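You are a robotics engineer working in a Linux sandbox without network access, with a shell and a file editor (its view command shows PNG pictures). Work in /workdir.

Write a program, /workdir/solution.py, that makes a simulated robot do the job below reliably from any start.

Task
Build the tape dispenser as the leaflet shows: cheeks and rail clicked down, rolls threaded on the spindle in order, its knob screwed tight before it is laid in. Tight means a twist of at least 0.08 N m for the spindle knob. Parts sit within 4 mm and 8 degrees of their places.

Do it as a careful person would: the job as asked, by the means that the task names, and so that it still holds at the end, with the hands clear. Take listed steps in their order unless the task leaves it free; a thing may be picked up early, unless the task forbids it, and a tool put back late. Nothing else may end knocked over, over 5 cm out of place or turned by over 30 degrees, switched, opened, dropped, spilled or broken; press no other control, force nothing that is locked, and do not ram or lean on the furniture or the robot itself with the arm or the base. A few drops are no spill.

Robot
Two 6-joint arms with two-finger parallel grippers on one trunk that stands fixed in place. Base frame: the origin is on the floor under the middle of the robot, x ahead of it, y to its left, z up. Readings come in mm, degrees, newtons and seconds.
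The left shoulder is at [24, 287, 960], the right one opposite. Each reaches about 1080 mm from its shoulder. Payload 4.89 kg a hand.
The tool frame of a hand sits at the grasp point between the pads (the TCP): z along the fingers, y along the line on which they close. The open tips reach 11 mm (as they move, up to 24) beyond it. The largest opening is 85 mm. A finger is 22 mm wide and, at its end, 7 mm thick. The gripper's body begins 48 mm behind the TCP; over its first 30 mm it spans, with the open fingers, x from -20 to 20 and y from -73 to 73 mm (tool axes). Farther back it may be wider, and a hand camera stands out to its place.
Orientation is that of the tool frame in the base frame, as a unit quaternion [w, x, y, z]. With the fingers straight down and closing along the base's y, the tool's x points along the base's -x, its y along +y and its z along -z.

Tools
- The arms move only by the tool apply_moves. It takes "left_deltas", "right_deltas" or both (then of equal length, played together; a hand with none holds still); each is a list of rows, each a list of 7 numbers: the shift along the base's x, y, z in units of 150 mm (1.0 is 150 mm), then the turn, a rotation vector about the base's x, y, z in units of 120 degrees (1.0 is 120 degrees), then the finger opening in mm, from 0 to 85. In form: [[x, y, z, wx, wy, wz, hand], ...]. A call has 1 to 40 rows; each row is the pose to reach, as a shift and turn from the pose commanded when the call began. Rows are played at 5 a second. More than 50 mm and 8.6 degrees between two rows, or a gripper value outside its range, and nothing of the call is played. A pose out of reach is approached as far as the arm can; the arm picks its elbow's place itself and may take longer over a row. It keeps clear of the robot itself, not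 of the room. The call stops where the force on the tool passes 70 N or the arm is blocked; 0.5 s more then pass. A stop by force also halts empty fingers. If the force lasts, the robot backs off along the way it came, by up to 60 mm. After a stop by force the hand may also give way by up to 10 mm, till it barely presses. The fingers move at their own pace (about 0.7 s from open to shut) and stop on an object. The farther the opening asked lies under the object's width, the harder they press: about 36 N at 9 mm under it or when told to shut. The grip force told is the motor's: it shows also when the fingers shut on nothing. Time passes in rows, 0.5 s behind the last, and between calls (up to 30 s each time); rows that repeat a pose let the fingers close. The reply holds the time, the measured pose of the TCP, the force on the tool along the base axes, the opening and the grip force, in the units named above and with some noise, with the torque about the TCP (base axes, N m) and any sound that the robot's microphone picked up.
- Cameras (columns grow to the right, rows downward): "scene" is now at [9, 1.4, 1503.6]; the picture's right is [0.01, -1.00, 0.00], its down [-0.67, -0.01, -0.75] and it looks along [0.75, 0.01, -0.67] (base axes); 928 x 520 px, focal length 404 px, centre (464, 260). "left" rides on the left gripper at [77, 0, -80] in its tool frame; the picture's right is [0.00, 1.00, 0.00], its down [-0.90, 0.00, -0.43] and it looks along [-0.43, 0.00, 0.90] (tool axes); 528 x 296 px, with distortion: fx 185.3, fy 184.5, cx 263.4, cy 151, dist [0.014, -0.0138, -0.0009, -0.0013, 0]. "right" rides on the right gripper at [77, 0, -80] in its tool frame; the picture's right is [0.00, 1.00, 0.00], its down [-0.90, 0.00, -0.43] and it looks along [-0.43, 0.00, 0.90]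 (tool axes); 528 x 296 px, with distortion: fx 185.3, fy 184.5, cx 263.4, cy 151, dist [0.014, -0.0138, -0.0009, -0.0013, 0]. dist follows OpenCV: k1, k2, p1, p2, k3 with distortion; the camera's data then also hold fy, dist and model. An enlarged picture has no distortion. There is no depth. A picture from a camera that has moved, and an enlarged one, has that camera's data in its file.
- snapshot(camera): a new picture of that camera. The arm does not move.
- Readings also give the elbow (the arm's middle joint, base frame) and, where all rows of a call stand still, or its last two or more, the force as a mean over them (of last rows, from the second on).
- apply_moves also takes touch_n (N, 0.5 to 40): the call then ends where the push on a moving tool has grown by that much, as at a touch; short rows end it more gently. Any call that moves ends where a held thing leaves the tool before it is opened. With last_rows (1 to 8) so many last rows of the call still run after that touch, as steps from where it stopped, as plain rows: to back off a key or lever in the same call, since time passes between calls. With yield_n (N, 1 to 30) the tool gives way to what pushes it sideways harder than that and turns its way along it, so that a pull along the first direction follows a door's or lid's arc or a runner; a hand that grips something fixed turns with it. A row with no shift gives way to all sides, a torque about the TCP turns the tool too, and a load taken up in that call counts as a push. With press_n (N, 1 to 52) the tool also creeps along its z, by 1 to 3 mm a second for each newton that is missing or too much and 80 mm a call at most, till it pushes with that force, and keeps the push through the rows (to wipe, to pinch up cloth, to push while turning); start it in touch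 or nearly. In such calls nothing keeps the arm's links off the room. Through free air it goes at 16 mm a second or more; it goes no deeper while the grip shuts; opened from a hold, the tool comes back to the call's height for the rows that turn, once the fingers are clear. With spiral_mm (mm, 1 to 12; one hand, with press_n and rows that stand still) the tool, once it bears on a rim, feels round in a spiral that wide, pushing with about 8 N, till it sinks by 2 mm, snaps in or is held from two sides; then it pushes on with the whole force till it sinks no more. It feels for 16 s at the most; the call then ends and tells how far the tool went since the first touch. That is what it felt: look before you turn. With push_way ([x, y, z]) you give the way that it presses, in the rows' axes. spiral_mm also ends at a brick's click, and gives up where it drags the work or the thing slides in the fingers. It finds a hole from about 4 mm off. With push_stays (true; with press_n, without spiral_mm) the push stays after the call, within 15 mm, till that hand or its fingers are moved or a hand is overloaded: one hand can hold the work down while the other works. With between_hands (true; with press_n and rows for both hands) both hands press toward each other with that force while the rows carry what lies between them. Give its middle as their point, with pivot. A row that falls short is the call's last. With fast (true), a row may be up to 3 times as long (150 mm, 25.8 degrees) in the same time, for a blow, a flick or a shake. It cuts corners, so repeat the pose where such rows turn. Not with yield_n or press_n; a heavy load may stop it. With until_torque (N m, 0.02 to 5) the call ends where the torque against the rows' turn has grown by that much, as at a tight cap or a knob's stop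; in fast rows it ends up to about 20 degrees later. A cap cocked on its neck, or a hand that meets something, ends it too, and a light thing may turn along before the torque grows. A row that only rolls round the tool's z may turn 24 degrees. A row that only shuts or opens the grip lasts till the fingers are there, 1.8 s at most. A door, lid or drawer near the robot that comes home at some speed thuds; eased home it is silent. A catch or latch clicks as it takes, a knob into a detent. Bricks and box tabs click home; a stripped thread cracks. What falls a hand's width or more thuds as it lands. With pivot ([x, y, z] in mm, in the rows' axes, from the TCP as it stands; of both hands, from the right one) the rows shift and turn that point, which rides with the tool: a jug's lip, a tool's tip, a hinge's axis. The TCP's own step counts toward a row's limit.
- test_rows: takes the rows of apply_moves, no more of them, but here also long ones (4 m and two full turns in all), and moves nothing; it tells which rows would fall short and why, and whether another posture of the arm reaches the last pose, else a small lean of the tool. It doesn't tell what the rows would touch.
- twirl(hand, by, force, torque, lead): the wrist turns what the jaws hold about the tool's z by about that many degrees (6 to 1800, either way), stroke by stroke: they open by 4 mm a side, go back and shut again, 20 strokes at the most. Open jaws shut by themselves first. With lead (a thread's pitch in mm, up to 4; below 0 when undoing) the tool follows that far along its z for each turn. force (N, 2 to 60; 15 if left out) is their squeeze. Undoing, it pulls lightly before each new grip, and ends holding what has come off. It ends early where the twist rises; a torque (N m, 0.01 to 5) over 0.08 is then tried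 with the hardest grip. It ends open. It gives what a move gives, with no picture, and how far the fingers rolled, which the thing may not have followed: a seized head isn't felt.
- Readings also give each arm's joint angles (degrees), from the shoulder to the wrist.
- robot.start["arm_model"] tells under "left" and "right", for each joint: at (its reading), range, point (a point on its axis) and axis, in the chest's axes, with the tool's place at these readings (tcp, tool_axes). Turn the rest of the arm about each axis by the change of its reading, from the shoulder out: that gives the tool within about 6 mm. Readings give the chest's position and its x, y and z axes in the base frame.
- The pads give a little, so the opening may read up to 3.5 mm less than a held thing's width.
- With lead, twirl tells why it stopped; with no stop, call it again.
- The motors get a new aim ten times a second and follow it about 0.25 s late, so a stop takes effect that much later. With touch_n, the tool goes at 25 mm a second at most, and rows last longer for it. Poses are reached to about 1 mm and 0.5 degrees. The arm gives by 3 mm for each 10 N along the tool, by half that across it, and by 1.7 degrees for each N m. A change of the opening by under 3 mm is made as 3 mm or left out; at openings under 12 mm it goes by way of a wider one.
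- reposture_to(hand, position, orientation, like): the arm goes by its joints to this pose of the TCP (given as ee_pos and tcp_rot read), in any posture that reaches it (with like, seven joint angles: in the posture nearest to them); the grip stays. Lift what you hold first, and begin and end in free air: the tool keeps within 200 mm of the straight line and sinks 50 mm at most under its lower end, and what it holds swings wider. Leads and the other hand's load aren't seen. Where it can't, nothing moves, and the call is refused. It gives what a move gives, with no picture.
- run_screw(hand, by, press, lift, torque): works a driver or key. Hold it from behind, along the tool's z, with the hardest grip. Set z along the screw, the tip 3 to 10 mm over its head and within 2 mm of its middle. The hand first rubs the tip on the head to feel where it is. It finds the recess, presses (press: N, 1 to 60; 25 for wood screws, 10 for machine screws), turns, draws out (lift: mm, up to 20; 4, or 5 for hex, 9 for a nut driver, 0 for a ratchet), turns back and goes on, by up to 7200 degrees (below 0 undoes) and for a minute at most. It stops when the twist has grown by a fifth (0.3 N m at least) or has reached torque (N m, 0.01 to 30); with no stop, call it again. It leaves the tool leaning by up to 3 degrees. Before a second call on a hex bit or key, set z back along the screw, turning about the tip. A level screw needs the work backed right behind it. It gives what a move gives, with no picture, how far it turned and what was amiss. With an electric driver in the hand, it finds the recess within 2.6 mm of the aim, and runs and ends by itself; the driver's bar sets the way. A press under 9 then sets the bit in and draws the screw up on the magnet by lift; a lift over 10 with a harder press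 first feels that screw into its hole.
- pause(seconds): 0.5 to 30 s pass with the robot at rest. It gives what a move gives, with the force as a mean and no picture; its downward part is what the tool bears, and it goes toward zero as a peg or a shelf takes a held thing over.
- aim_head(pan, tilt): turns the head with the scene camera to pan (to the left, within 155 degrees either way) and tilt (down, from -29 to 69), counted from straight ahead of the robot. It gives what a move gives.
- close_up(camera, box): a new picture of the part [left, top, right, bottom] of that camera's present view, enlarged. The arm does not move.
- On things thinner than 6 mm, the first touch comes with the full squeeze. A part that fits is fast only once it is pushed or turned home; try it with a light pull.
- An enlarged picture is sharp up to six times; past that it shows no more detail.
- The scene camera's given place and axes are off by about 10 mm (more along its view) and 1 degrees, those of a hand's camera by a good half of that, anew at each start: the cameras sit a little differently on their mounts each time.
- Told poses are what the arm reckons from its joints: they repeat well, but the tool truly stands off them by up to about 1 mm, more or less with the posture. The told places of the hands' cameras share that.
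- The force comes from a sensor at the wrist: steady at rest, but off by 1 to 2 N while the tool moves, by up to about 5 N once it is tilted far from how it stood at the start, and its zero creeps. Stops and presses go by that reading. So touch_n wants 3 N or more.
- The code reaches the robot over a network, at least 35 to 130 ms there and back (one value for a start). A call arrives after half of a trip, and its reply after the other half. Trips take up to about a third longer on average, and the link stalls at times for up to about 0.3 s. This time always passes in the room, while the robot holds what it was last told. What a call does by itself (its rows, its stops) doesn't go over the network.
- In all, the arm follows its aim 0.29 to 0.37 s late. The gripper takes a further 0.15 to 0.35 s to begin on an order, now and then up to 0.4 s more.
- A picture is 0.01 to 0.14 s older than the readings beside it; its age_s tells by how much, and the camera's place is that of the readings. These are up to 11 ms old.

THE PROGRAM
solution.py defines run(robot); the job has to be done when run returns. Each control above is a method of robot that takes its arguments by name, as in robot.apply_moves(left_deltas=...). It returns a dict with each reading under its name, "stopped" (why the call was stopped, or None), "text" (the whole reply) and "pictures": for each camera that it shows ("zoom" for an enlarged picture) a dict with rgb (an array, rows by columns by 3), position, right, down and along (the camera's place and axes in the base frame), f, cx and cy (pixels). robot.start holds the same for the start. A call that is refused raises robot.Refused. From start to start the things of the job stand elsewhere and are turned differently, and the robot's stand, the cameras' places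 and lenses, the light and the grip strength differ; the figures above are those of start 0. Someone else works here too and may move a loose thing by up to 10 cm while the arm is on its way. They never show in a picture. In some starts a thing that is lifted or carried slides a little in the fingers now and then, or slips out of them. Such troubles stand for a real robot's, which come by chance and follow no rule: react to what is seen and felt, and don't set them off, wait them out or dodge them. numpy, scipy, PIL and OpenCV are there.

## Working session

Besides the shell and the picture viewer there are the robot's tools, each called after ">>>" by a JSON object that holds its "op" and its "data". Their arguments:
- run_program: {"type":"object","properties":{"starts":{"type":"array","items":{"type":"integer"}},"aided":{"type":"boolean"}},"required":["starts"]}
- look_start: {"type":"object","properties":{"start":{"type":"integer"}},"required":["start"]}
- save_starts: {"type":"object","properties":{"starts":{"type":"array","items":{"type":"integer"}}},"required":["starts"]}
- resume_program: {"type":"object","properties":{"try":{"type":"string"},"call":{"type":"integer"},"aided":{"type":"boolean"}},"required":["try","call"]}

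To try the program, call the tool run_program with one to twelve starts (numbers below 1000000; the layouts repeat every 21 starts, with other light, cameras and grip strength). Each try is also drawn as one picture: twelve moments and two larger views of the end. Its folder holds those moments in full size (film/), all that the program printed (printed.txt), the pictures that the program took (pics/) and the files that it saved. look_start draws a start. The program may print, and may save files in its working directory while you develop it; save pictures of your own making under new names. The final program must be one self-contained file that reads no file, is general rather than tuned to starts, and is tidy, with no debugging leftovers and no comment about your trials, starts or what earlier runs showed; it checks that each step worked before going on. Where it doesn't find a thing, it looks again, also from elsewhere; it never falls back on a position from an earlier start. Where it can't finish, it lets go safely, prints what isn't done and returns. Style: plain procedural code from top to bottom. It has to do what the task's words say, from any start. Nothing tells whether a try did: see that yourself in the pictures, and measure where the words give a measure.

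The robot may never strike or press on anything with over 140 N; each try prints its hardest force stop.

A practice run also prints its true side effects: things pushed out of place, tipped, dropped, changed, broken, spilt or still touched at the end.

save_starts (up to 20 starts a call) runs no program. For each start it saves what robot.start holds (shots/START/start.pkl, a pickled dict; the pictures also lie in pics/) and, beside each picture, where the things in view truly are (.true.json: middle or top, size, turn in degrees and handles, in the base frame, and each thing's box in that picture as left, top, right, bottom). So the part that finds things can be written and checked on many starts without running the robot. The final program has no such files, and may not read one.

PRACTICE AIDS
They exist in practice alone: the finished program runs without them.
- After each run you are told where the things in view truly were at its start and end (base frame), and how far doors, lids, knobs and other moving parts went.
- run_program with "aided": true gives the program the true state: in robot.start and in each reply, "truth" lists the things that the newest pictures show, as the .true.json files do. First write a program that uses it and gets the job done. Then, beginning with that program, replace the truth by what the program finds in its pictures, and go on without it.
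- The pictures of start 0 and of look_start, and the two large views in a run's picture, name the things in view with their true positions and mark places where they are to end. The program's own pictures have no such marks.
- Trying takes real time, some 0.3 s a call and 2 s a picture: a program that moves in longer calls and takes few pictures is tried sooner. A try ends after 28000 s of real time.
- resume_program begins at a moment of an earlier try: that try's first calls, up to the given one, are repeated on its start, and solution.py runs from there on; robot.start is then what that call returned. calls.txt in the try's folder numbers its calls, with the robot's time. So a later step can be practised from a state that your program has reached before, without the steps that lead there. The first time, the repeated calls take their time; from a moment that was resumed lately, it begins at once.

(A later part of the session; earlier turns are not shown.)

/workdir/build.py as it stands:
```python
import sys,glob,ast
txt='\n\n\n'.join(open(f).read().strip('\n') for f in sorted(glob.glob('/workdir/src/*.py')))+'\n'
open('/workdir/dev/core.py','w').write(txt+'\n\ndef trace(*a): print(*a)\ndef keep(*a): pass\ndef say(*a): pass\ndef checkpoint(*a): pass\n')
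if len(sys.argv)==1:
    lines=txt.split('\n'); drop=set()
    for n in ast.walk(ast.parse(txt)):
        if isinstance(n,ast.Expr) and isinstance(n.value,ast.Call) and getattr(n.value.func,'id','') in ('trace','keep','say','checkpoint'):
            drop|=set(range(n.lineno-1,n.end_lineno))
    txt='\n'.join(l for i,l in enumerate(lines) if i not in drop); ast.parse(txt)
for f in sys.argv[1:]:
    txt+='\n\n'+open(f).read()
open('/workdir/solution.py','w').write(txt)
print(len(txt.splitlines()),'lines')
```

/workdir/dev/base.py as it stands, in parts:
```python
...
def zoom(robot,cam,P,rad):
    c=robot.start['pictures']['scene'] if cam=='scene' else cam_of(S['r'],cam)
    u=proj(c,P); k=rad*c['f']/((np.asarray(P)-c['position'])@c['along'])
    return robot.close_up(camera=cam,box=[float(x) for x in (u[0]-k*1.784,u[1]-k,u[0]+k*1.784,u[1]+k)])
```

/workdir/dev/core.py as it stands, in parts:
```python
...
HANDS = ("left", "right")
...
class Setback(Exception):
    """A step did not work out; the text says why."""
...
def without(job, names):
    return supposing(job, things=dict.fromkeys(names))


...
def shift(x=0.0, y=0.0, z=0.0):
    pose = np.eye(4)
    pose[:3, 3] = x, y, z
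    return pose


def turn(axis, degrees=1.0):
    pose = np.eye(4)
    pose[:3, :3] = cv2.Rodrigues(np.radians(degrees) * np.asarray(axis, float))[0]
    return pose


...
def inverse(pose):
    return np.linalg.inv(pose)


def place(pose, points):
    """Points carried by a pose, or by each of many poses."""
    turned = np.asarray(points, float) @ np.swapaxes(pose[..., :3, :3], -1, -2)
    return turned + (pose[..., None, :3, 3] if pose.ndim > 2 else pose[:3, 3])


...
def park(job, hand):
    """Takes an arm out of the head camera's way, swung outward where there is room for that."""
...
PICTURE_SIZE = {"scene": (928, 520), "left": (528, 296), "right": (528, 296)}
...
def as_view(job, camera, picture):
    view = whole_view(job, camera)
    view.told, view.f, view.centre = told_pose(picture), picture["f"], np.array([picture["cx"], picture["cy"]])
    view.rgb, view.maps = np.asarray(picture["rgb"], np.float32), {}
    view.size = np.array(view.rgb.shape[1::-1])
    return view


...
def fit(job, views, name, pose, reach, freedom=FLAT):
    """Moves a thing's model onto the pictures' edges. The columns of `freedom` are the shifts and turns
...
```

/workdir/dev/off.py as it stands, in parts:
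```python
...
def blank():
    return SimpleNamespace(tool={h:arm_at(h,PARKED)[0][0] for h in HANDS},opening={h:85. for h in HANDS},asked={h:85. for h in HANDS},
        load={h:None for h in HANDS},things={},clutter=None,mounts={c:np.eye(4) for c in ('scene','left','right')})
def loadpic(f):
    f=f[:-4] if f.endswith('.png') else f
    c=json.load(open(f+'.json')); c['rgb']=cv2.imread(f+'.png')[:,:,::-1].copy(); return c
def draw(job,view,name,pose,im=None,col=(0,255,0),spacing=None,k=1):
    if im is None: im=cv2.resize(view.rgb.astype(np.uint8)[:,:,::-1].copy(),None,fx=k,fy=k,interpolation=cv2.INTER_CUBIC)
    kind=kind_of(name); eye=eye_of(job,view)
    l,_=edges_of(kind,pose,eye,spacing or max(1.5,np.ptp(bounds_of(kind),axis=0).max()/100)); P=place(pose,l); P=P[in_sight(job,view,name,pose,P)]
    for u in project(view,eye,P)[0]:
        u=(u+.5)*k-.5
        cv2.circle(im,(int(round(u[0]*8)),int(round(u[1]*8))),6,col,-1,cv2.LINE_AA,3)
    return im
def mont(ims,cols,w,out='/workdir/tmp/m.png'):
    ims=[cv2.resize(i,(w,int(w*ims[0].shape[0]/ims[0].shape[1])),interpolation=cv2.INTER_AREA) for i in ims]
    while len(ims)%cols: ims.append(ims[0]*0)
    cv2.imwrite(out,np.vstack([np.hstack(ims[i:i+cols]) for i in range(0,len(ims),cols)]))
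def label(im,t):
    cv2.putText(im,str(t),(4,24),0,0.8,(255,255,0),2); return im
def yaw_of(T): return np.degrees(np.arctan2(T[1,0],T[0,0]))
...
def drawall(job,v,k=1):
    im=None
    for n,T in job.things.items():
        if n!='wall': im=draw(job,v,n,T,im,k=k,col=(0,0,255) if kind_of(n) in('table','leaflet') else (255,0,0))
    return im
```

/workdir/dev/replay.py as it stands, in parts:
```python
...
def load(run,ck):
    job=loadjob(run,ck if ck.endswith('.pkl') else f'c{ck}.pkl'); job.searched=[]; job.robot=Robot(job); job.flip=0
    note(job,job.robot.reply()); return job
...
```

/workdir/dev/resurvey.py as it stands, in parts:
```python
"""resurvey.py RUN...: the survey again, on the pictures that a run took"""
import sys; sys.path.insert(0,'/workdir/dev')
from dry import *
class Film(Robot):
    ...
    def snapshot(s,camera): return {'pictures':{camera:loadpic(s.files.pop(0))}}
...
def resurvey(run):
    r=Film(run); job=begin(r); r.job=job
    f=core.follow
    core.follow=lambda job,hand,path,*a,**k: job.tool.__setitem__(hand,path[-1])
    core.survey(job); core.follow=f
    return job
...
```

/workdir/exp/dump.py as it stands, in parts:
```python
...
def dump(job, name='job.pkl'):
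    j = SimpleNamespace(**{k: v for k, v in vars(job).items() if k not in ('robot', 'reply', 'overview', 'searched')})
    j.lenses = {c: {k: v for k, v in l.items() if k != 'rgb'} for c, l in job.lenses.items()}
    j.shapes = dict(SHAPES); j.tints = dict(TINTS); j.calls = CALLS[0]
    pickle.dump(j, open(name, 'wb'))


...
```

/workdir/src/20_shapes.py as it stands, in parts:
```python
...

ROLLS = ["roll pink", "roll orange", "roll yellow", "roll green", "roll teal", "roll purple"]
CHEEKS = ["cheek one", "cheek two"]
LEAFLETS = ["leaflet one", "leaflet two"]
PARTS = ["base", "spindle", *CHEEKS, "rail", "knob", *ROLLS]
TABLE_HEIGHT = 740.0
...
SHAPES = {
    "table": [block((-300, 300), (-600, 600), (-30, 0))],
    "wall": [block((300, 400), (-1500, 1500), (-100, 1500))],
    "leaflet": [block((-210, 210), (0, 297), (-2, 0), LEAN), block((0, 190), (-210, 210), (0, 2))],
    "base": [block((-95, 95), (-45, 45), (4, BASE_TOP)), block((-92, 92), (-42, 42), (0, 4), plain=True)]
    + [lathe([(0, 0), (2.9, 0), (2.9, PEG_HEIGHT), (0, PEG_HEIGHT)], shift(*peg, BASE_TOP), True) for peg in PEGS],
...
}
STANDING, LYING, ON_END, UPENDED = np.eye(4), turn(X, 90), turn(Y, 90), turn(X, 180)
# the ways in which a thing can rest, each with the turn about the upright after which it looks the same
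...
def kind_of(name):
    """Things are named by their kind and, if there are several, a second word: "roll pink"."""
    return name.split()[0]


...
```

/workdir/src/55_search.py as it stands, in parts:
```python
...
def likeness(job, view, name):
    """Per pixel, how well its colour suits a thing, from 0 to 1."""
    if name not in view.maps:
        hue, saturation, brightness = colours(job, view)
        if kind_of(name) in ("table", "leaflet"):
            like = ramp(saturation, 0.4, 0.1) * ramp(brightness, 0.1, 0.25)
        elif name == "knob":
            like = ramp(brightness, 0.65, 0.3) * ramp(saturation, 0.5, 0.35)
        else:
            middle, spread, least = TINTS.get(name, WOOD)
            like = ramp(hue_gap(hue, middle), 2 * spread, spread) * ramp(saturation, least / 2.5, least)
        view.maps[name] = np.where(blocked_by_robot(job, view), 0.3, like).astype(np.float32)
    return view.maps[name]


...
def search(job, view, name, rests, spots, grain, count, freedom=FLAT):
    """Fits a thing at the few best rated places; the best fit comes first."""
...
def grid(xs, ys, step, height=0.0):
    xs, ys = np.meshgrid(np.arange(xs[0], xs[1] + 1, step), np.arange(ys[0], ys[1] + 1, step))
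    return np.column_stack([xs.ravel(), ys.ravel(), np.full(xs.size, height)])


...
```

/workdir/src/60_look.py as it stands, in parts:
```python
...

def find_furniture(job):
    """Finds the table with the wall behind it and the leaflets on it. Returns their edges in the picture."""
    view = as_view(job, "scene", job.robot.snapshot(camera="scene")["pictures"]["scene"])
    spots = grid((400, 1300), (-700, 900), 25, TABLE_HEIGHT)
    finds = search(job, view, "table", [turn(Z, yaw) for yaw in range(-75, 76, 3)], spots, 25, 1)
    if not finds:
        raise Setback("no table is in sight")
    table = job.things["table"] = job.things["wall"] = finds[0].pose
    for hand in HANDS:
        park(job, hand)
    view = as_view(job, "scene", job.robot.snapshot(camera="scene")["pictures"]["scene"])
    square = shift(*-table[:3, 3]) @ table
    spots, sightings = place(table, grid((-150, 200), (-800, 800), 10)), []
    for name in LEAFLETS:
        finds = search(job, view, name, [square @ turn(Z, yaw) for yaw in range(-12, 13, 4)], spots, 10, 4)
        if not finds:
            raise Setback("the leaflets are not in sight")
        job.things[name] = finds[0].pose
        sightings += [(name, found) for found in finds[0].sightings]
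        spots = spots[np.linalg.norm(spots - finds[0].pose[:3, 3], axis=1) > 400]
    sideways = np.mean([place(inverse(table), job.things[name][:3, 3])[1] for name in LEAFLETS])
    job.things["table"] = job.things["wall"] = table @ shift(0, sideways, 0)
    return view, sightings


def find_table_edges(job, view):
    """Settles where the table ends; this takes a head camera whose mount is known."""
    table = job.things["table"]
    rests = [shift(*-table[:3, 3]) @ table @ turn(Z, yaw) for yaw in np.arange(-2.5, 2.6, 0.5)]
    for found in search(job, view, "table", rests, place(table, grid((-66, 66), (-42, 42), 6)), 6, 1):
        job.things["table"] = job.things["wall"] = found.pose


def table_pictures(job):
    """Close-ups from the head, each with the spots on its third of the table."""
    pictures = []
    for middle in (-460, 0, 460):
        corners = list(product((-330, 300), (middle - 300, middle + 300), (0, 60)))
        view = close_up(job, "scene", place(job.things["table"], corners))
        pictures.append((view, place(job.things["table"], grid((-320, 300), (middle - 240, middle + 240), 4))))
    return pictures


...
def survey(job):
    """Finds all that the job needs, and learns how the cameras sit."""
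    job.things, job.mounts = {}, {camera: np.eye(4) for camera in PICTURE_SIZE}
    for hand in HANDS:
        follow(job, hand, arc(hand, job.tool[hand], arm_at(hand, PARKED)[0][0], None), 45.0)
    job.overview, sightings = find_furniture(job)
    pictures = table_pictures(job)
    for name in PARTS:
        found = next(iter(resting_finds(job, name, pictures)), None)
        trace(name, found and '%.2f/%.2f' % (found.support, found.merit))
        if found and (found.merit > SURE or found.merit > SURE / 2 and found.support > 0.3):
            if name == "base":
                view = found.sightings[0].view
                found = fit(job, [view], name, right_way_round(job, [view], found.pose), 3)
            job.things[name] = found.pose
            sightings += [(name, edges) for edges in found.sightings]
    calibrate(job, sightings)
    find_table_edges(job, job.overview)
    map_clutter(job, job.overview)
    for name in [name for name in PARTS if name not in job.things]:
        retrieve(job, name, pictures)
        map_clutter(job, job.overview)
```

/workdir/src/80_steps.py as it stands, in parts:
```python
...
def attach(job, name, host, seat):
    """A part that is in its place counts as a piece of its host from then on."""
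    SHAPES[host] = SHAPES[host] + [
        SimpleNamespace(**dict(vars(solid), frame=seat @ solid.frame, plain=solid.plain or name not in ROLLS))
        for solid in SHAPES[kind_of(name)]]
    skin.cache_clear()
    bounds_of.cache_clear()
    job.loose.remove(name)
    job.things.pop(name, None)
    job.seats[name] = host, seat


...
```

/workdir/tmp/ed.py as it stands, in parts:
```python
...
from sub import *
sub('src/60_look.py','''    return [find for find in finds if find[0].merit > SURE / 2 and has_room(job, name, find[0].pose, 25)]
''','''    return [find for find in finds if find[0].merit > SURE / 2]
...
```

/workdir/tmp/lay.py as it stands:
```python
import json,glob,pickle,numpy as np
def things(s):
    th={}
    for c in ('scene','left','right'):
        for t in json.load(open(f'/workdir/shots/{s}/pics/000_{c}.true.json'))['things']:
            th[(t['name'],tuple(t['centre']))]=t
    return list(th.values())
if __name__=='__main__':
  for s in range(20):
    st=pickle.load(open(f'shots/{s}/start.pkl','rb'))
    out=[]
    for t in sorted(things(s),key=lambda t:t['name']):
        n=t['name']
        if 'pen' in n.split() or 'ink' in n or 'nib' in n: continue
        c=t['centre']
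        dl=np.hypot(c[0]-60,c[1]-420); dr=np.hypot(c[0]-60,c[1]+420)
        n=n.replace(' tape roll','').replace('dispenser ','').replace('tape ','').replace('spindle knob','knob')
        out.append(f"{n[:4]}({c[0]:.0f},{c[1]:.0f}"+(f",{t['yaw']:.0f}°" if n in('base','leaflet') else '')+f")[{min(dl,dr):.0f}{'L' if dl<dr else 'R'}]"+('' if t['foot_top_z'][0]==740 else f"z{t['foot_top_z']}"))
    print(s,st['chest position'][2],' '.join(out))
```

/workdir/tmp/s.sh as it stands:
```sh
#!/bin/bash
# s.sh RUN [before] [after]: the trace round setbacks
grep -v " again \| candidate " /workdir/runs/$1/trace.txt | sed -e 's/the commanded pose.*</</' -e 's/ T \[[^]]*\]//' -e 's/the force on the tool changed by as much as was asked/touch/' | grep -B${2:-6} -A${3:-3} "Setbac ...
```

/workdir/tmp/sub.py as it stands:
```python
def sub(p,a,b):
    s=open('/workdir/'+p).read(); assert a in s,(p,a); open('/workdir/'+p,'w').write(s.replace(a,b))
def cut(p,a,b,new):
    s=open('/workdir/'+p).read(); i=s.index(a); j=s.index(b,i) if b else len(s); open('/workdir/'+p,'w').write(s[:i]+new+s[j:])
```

View /workdir/tmp/m.png

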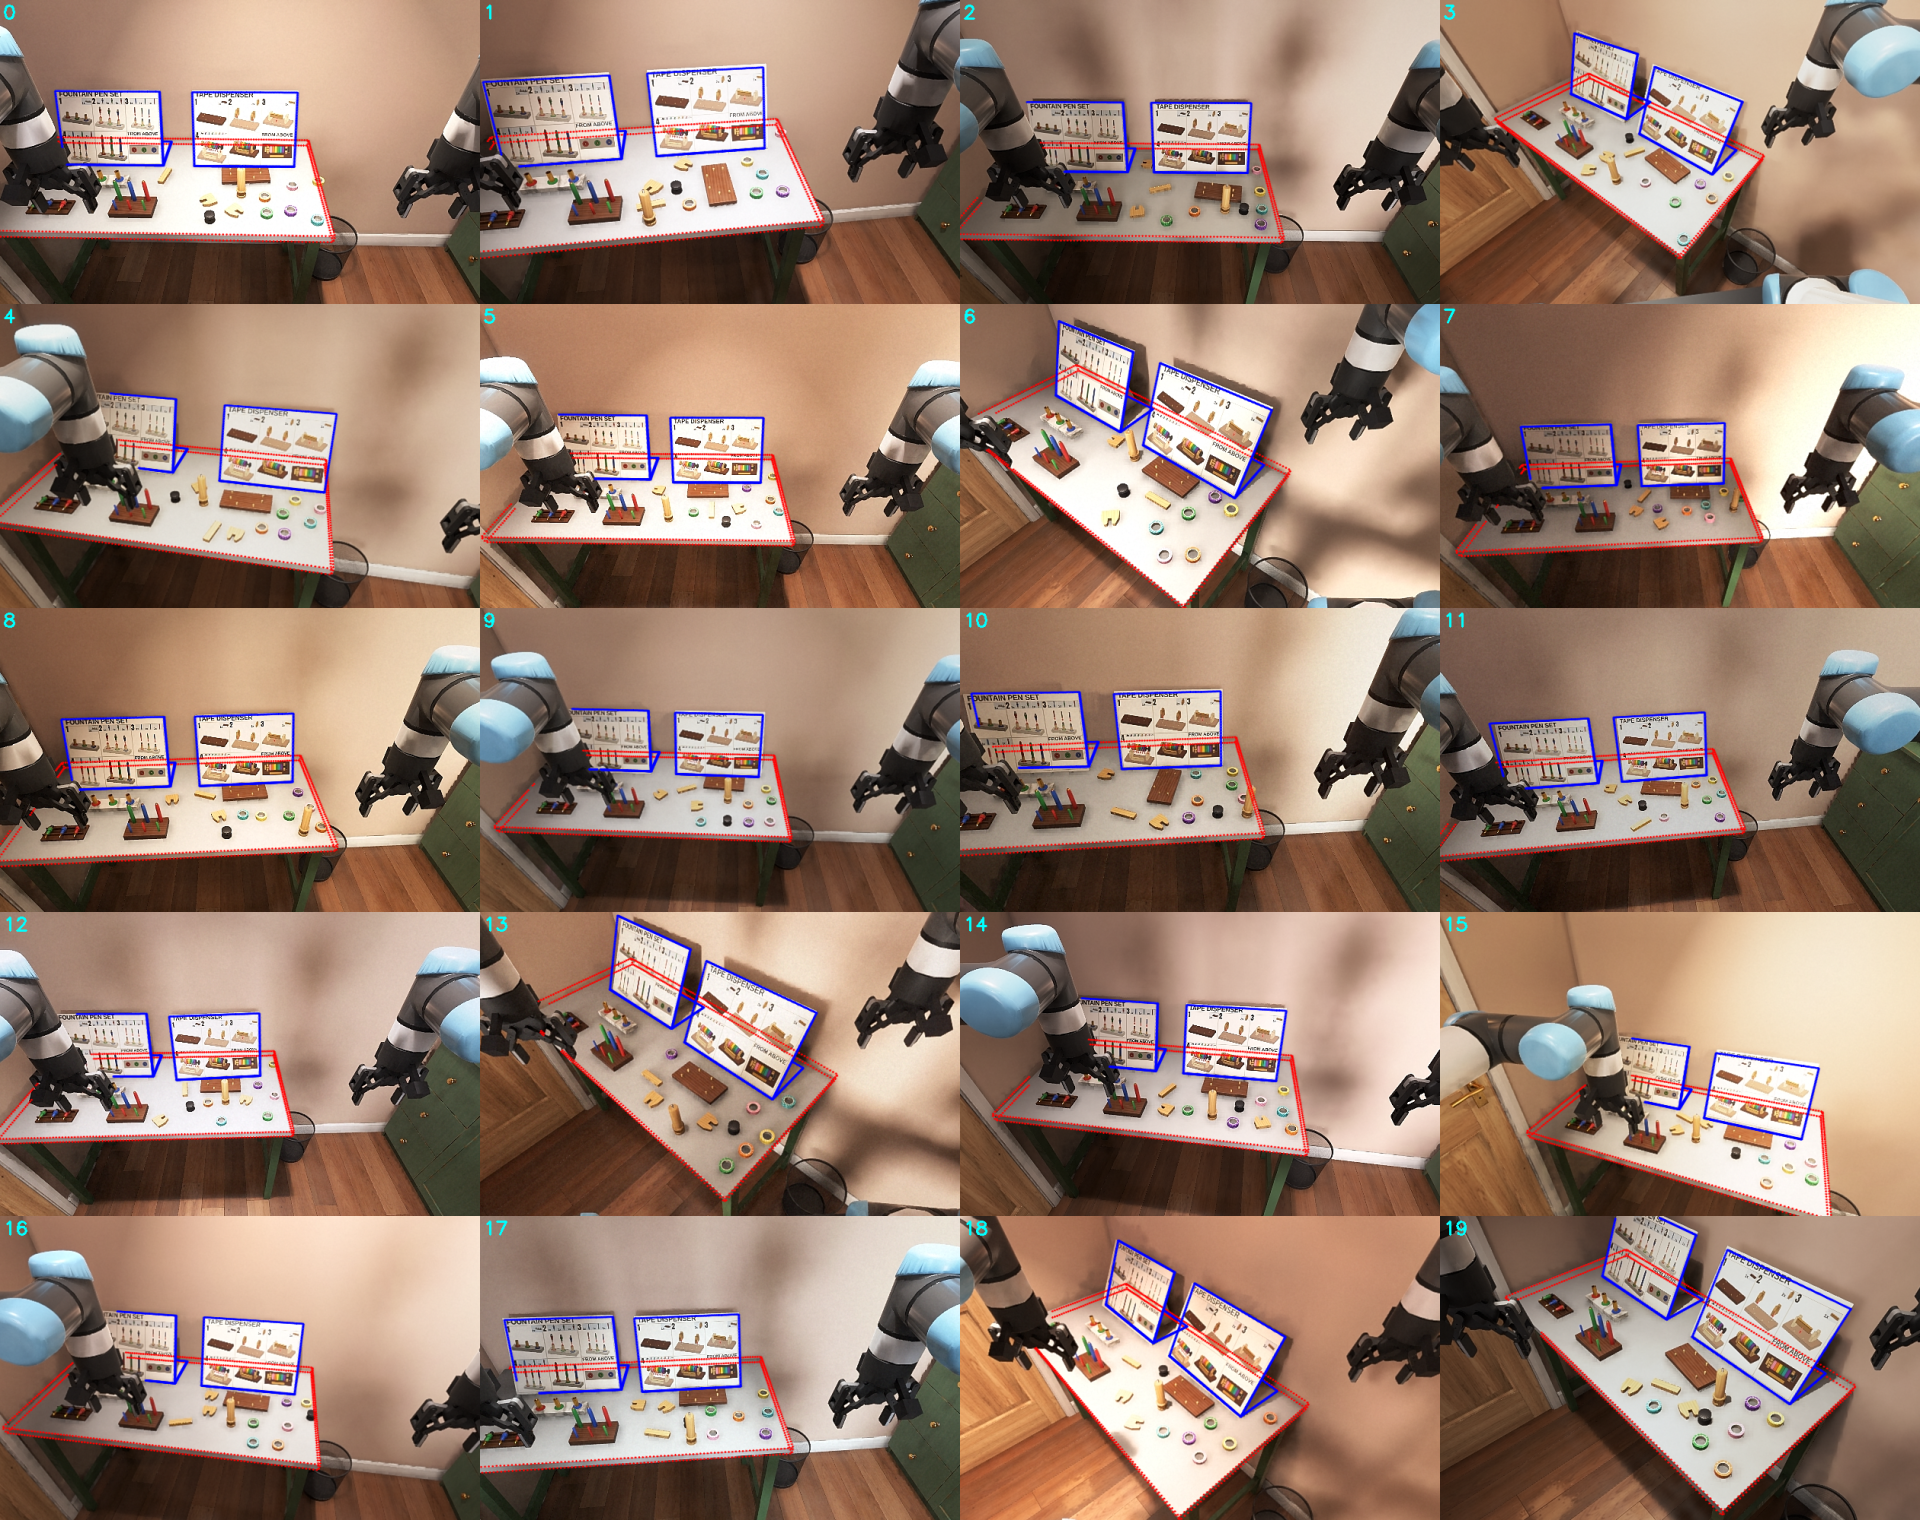

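```bash
cd /workdir; cat > tmp/p1.py <<'E'
import sys; sys.path.insert(0,'/workdir/tmp')
from sub import *
cut('src/60_look.py','def find_furniture(job):','def table_pictures','''def find_desk(job):
    """Finds roughly how the table stands, with the leaflets on it and the wall behind it."""
    view = as_view(job, "scene", job.robot.snapshot(camera="scene")["pictures"]["scene"])
    spots = grid((400, 1300), (-700, 900), 20, TABLE_HEIGHT)
    finds = search(job, view, "desk", [turn(Z, yaw) for yaw in range(-75, 76, 3)], spots, 20, 1)
    if not finds:
        raise Setback("no table is in sight")
    job.things = {name: finds[0].pose @ stand for name, stand in FURNITURE.items()}


def fit_furniture(job, view):
    """Settles where the table and each leaflet stand. Returns the leaflets' edges in the picture."""
    sightings = []
    for name in ["table", *LEAFLETS]:
        rough = job.things["table"] @ FURNITURE[name]
        rests = [shift(*-rough[:3, 3]) @ rough @ turn(Z, yaw) for yaw in range(-3, 4)]
        spots = place(rough, grid((-54, 54), (-120, 120), 6))
        for found in search(without(job, LEAFLETS), view, name, rests, spots, 6, 1):
            job.things[name] = found.pose
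            sightings += [(name, edges) for edges in found.sightings if name in LEAFLETS]
    job.things["wall"] = job.things["table"]
    return sightings


''')
sub('src/60_look.py','''    job.overview, sightings = find_furniture(job)
    pictures = table_pictures(job)
''','''    find_desk(job)
    for hand in HANDS:
        park(job, hand)
    job.overview = as_view(job, "scene", job.robot.snapshot(camera="scene")["pictures"]["scene"])
    sightings, pictures = fit_furniture(job, job.overview), table_pictures(job)
''')
sub('src/60_look.py','find_table_edges(job, job.overview)','fit_furniture(job, job.overview)')
sub('src/55_search.py','in ("table", "leaflet"):\n            like','in ("desk", "table", "leaflet"):\n            like')
sub('src/20_shapes.py','''STANDING, LYING, ON_END''','''FURNITURE = {"table": np.eye(4), "wall": np.eye(4), LEAFLETS[0]: shift(70, 250), LEAFLETS[1]: shift(70, -300)}
SHAPES["desk"] = SHAPES["table"] + [carried(solid, FURNITURE[name]) for name in LEAFLETS for solid in SHAPES["leaflet"]]
STANDING, LYING, ON_END''')
sub('src/20_shapes.py','''ROLLS = ["roll pink"''','''def carried(solid, pose, plain=False):
    return SimpleNamespace(**dict(vars(solid), frame=pose @ solid.frame, plain=solid.plain or plain))


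ROLLS = ["roll pink"''')
sub('src/80_steps.py','''    SHAPES[host] = SHAPES[host] + [
        SimpleNamespace(**dict(vars(solid), frame=seat @ solid.frame, plain=solid.plain or name not in ROLLS))
        for solid in SHAPES[kind_of(name)]]
''','''    SHAPES[host] = SHAPES[host] + [carried(solid, seat, name not in ROLLS) for solid in SHAPES[kind_of(name)]]
''')
E
python tmp/p1.py; python build.py exp/dump.py; cat > tmp/b6.py <<'E'
import sys; sys.path.insert(0,'/workdir/dev')
from resurvey import *
core.trace=lambda *a: None
ims=[]
for run in sys.argv[1:]:
    try: j=resurvey(run)
    except Exception as e: print(run,'ERR',repr(e)); continue
    print(run,j.things['table'][:3,3].round(),round(yaw_of(j.things['table']),1),[ (place(inverse(j.things['table']),j.things[n][:3,3]).round().tolist(), round(float(yaw_of(inverse(j.things['table'])@j.things[n])),1)) for n in LEAFLETS],[n for n in PARTS if n not in j.things],flush=True)
    cv2.imwrite(f'/workdir/tmp/r_{run}.png',label(drawall(j,j.overview)[0:400,150:780].copy(),run))
    pickle.dump((j.things,j.mounts,j.clutter),open(f'/workdir/tmp/r_{run}.pkl','wb'))
E
(OMP_NUM_THREADS=1 python tmp/b6.py 032_start0 032_start12 031_start4 &  OMP_NUM_THREADS=1 python tmp/b6.py 027_start19 032_start2 032_start17; wait); tmp/s.sh 032_start2 4 2 | head -40
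```

```text
2317 lines
032_start0 [967. 312. 740.] 0.1 [([79.0, 253.0, 0.0], 0.1), ([78.0, -300.0, 0.0], 0.1)] []
027_start19 [937. 139. 739.] -44.9 [([76.0, 251.0, 0.0], 0.4), ([76.0, -300.0, 0.0], -0.0)] []
032_start12 [917. 360. 738.] -0.0 [([98.0, 259.0, 0.0], -1.4), ([61.0, -286.0, 0.0], 2.5)] []
032_start2 [920. 301. 740.] -0.1 [([75.0, 258.0, 0.0], -0.9), ([71.0, -292.0, 0.0], 0.2)] []
031_start4 [917. 411. 738.] -0.0 [([99.0, 258.0, 0.0], -1.4), ([17.0, -369.0, 0.0], 0.5)] []
032_start17 [965. 261. 739.] -0.1 [([78.0, 252.0, 0.0], 0.5), ([60.0, -257.0, 0.0], 0.9)] []
59 press 14 F [-3.3, -1.1, 15.4] gap 13.9 
60 press 19 F [-4.5, -1.5, 18.5] gap 13.9 heard: snap
67 look base [-0.6  0.9] 0.37
67 ===== click cheek one down robot time 210.4 cpu 79
71 Setback there is no way to handle the cheek two < mount set_on_pegs arrange move_aside arrange
75 Setback there is no way to handle the cheek two < mount set_on_pegs arrange move_aside arrange
79 Setback there is no way to handle the cheek two < mount set_on_pegs arrange move_aside arrange
83 Setback there is no way to handle the cheek two < mount set_on_pegs arrange move_aside arrange
87 Setback there is no way to handle the cheek two < mount set_on_pegs arrange move_aside arrange
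88 ===== end robot time 239.9 cpu 89
```

```bash
cd /workdir; python - <<'E'
import cv2,numpy as np
ims=[cv2.resize(cv2.imread(f'/workdir/tmp/r_{r}.png')[60:330,0:470],None,fx=2,fy=2,interpolation=cv2.INTER_CUBIC) for r in ('031_start4','032_start12','032_start2','032_start17')]
cv2.imwrite('/workdir/tmp/m.png',np.vstack([np.hstack(ims[:2]),np.hstack(ims[2:])]))
E
```

```text
(no output)
```

View /workdir/tmp/m.png

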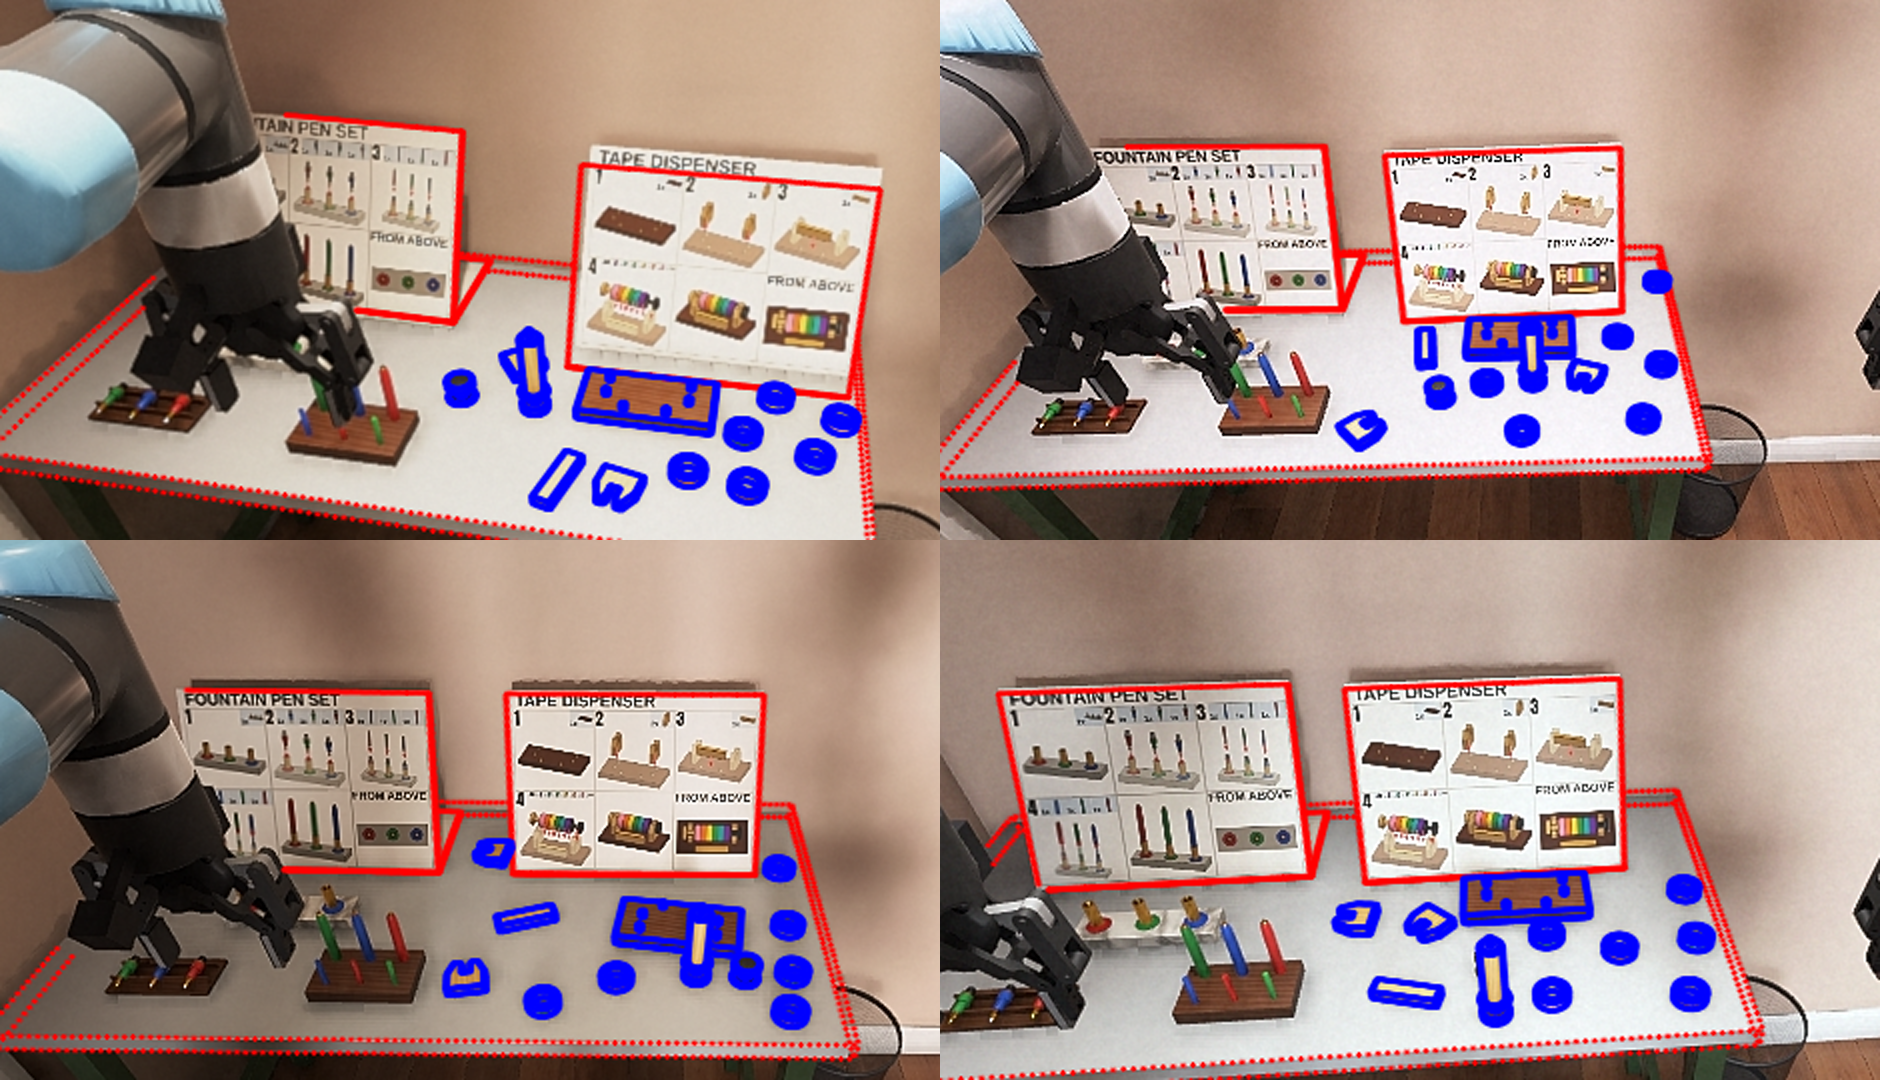

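```bash
cd /workdir; cat > tmp/p1.py <<'E'
import sys; sys.path.insert(0,'/workdir/tmp')
from sub import *
cut('src/60_look.py','def fit_furniture(job, view):','def table_pictures','''def fit_furniture(job, view):
    """Settles where the table ends, and how far along its rear edge each leaflet stands."""
    table = job.things["table"]
    rests = [shift(*-table[:3, 3]) @ table @ turn(Z, yaw) for yaw in range(-3, 4)]
    for found in search(job, view, "table", rests, place(table, grid((-54, 54), (-120, 120), 6)), 6, 1):
        table = found.pose
    job.things.update({name: table @ stand for name, stand in FURNITURE.items()})
    square, sideways = shift(*-table[:3, 3]) @ table, np.append(table[:3, 1], np.zeros(3))[:, None]
    for name in LEAFLETS:
        spots = place(job.things[name], grid((0, 0), (-120, 120), 3))
        for found in search(job, view, name, [square], spots, 6, 1, sideways):
            job.things[name] = found.pose


''')
sub('src/60_look.py','''    sightings, pictures = fit_furniture(job, job.overview), table_pictures(job)
''','''    sightings, pictures = [], table_pictures(job)
''')
sub('src/20_shapes.py','shift(70, 250), LEAFLETS[1]: shift(70, -300)','shift(78, 250), LEAFLETS[1]: shift(78, -300)')
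E
python tmp/p1.py; python build.py exp/dump.py; (OMP_NUM_THREADS=1 python tmp/b6.py 032_start0 032_start12 031_start4 &  OMP_NUM_THREADS=1 python tmp/b6.py 027_start19 032_start2 032_start17; wait);  python - <<'E'
import cv2,numpy as np
ims=[cv2.resize(cv2.imread(f'/workdir/tmp/r_{r}.png')[60:330,0:470],None,fx=1.6,fy=1.6,interpolation=cv2.INTER_CUBIC) for r in ('031_start4','032_start12','032_start2','032_start17')]
cv2.imwrite('/workdir/tmp/m.png',np.vstack([np.hstack(ims[:2]),np.hstack(ims[2:])]))
E
```

```text
2317 lines
032_start0 [966. 312. 740.] 0.1 [([78.0, 253.0, 0.0], -0.0), ([78.0, -299.0, 0.0], -0.0)] []
027_start19 [938. 139. 739.] -44.9 [([78.0, 252.0, 0.0], -0.0), ([78.0, -300.0, 0.0], -0.0)] []
032_start12 [917. 360. 738.] -0.0 [([78.0, 253.0, 0.0], -0.0), ([78.0, -274.0, 0.0], -0.0)] []
032_start2 [919. 311. 739.] -0.1 [([78.0, 251.0, 0.0], -0.0), ([78.0, -301.0, 0.0], -0.0)] []
031_start4 [917. 409. 738.] -0.1 [([78.0, 254.0, 0.0], 0.0), ([78.0, -376.0, 0.0], 0.0)] []
032_start17 [967. 261. 739.] -0.3 [([78.0, 252.0, 0.0], 0.0), ([78.0, -252.0, 0.0], 0.0)] []
```

View /workdir/tmp/m.png

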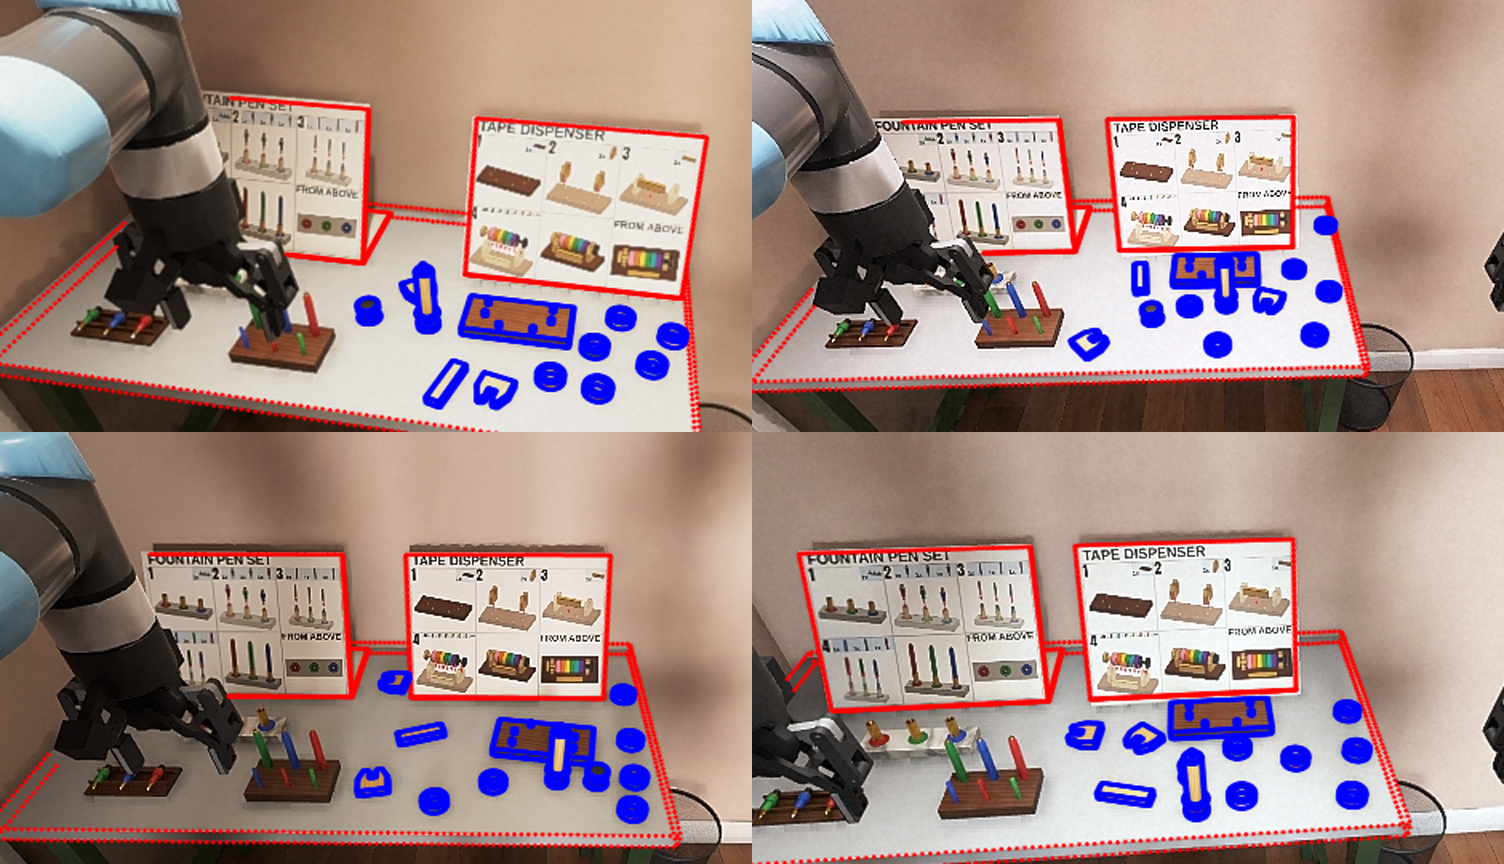

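```bash
cd /workdir; cat > tmp/b7.py <<'E'
import sys; sys.path.insert(0,'/workdir/dev')
from off import *
ims=[]
for run in ('031_start4','032_start12','032_start2','032_start17'):
    j=blank(); j.things,j.mounts,j.clutter=pickle.load(open(f'/workdir/tmp/r_{run}.pkl','rb'))
    j.lenses={c:loadpic(f'/workdir/runs/{run}/pics/000_{c}') for c in PICTURE_SIZE}
    f=sorted(glob.glob(f'/workdir/runs/{run}/pics/*zoom.png'))[0]
    v=as_view(j,'scene',loadpic(f)); im=None
    for n in LEAFLETS: im=draw(j,v,n,j.things[n],im,col=(0,0,255),spacing=14)
    ims.append(label(im,run))
mont(ims,2,928)
E
python tmp/b7.py
```

```text
(no output)
```

View /workdir/tmp/m.png

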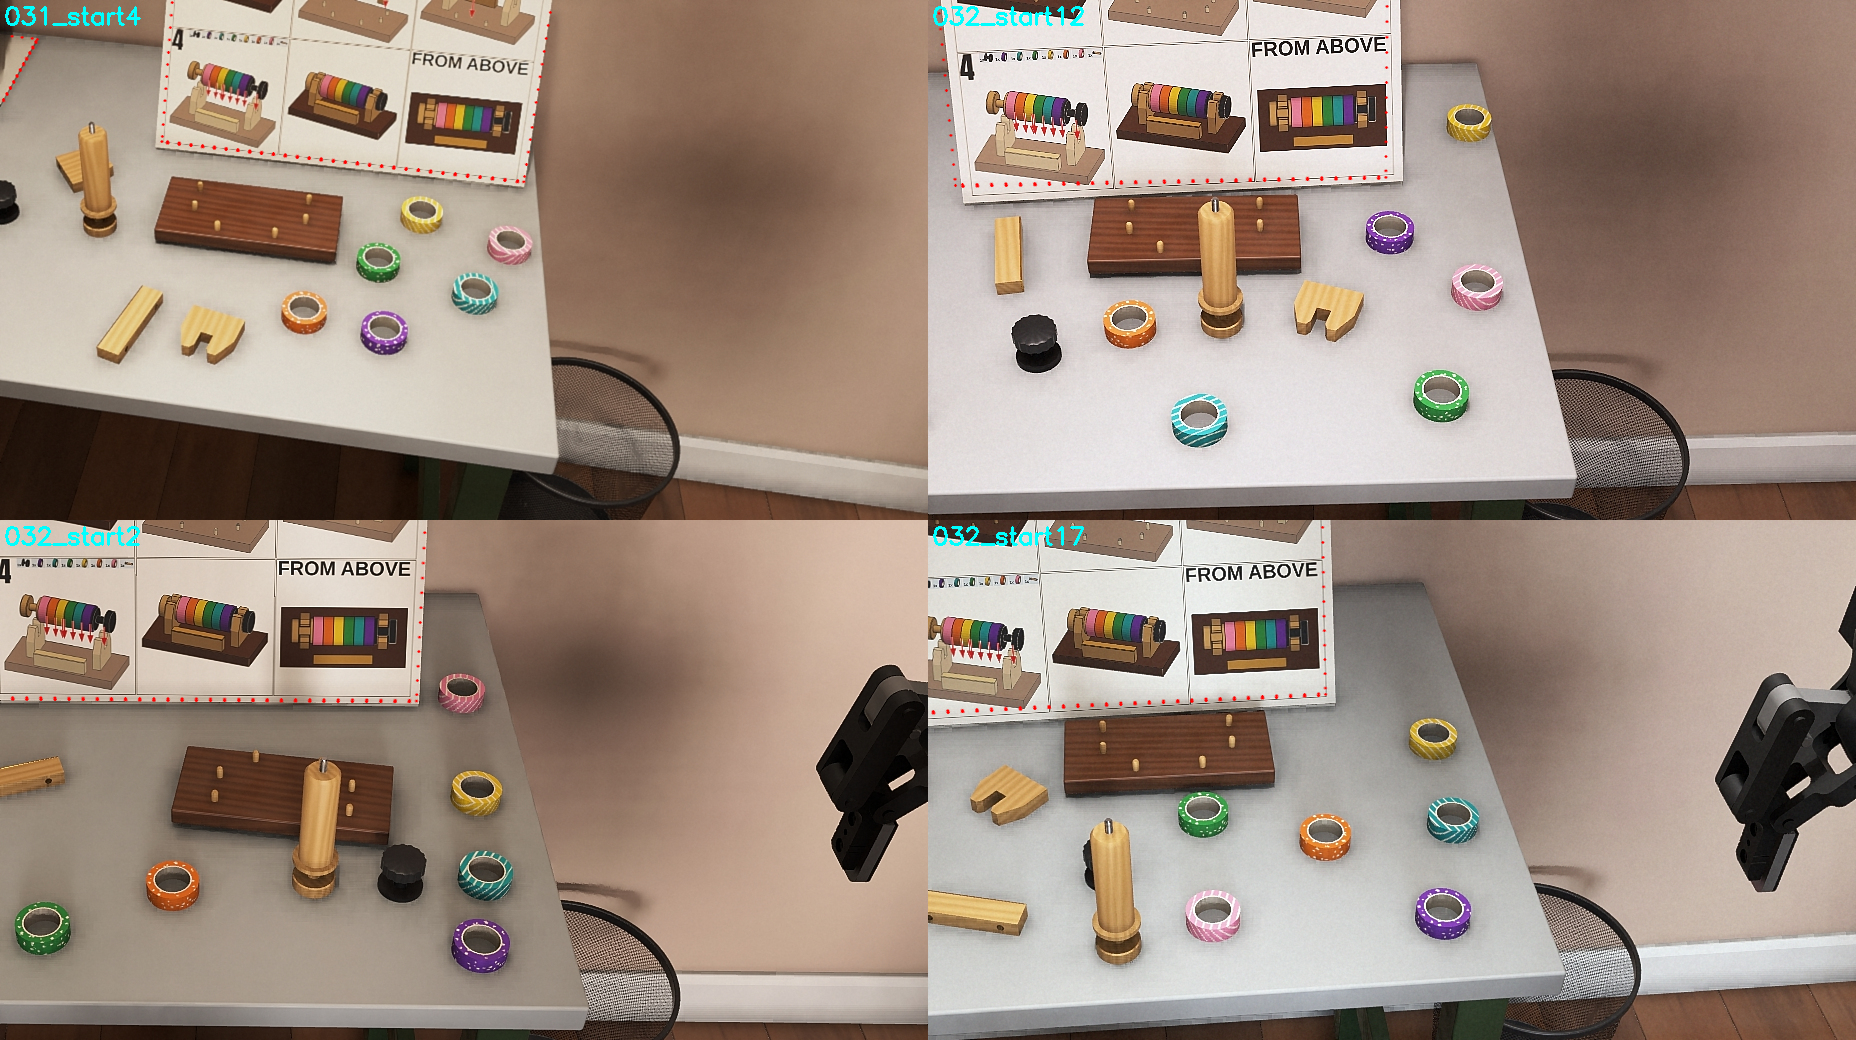

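```bash
cd /workdir; cat > tmp/p1.py <<'E'
import sys; sys.path.insert(0,'/workdir/tmp')
from sub import *
cut('src/60_look.py','def fit_furniture(job, view):','def table_pictures','''def fit_furniture(job, close_ups):
    """Settles where the table ends, and where on it the leaflets stand."""
    for name, depth in (("table", 54), (LEAFLETS[0], 18), (LEAFLETS[1], 18)):
        rough = job.things["table"] @ FURNITURE[name]
        rests = [shift(*-rough[:3, 3]) @ rough @ turn(Z, yaw) for yaw in range(-3, 4)]
        for found in search(job, job.overview, name, rests, place(rough, grid((-depth, depth), (-120, 120), 6)), 6, 1):
            rough = found.pose
        job.things[name] = fit(job, [job.overview, *close_ups], name, rough, 12).pose
    job.things["wall"] = job.things["table"]


''')
sub('src/60_look.py','fit_furniture(job, job.overview)','fit_furniture(job, [view for view, _ in pictures])')
sub('src/20_shapes.py','shift(78, 250), LEAFLETS[1]: shift(78, -300)','shift(72, 250), LEAFLETS[1]: shift(72, -300)')
E
python tmp/p1.py; python build.py exp/dump.py; (OMP_NUM_THREADS=1 python tmp/b6.py 032_start0 032_start12 031_start4 &  OMP_NUM_THREADS=1 python tmp/b6.py 027_start19 032_start2 032_start17; wait); python tmp/b7.py
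```

```text
2314 lines
032_start0 [967. 311. 740.] 0.1 [([78.0, 253.0, 0.0], -0.1), ([78.0, -298.0, 0.0], -0.1)] []
027_start19 [937. 138. 739.] -44.9 [([75.0, 249.0, 0.0], 0.0), ([75.0, -300.0, 0.0], -0.0)] []
032_start12 [917. 359. 738.] -0.0 [([79.0, 255.0, 0.0], -0.1), ([61.0, -285.0, 0.0], 2.8)] []
032_start2 [919. 311. 739.] -0.2 [([76.0, 250.0, 0.0], -0.1), ([76.0, -301.0, 0.0], -0.0)] []
031_start4 [918. 409. 738.] -0.1 [([79.0, 255.0, 0.0], 0.0), ([67.0, -371.0, 0.0], 0.4)] []
032_start17 [964. 261. 739.] -0.1 [([81.0, 251.0, 0.0], 0.0), ([62.0, -258.0, 0.0], 0.7)] ['knob']
```

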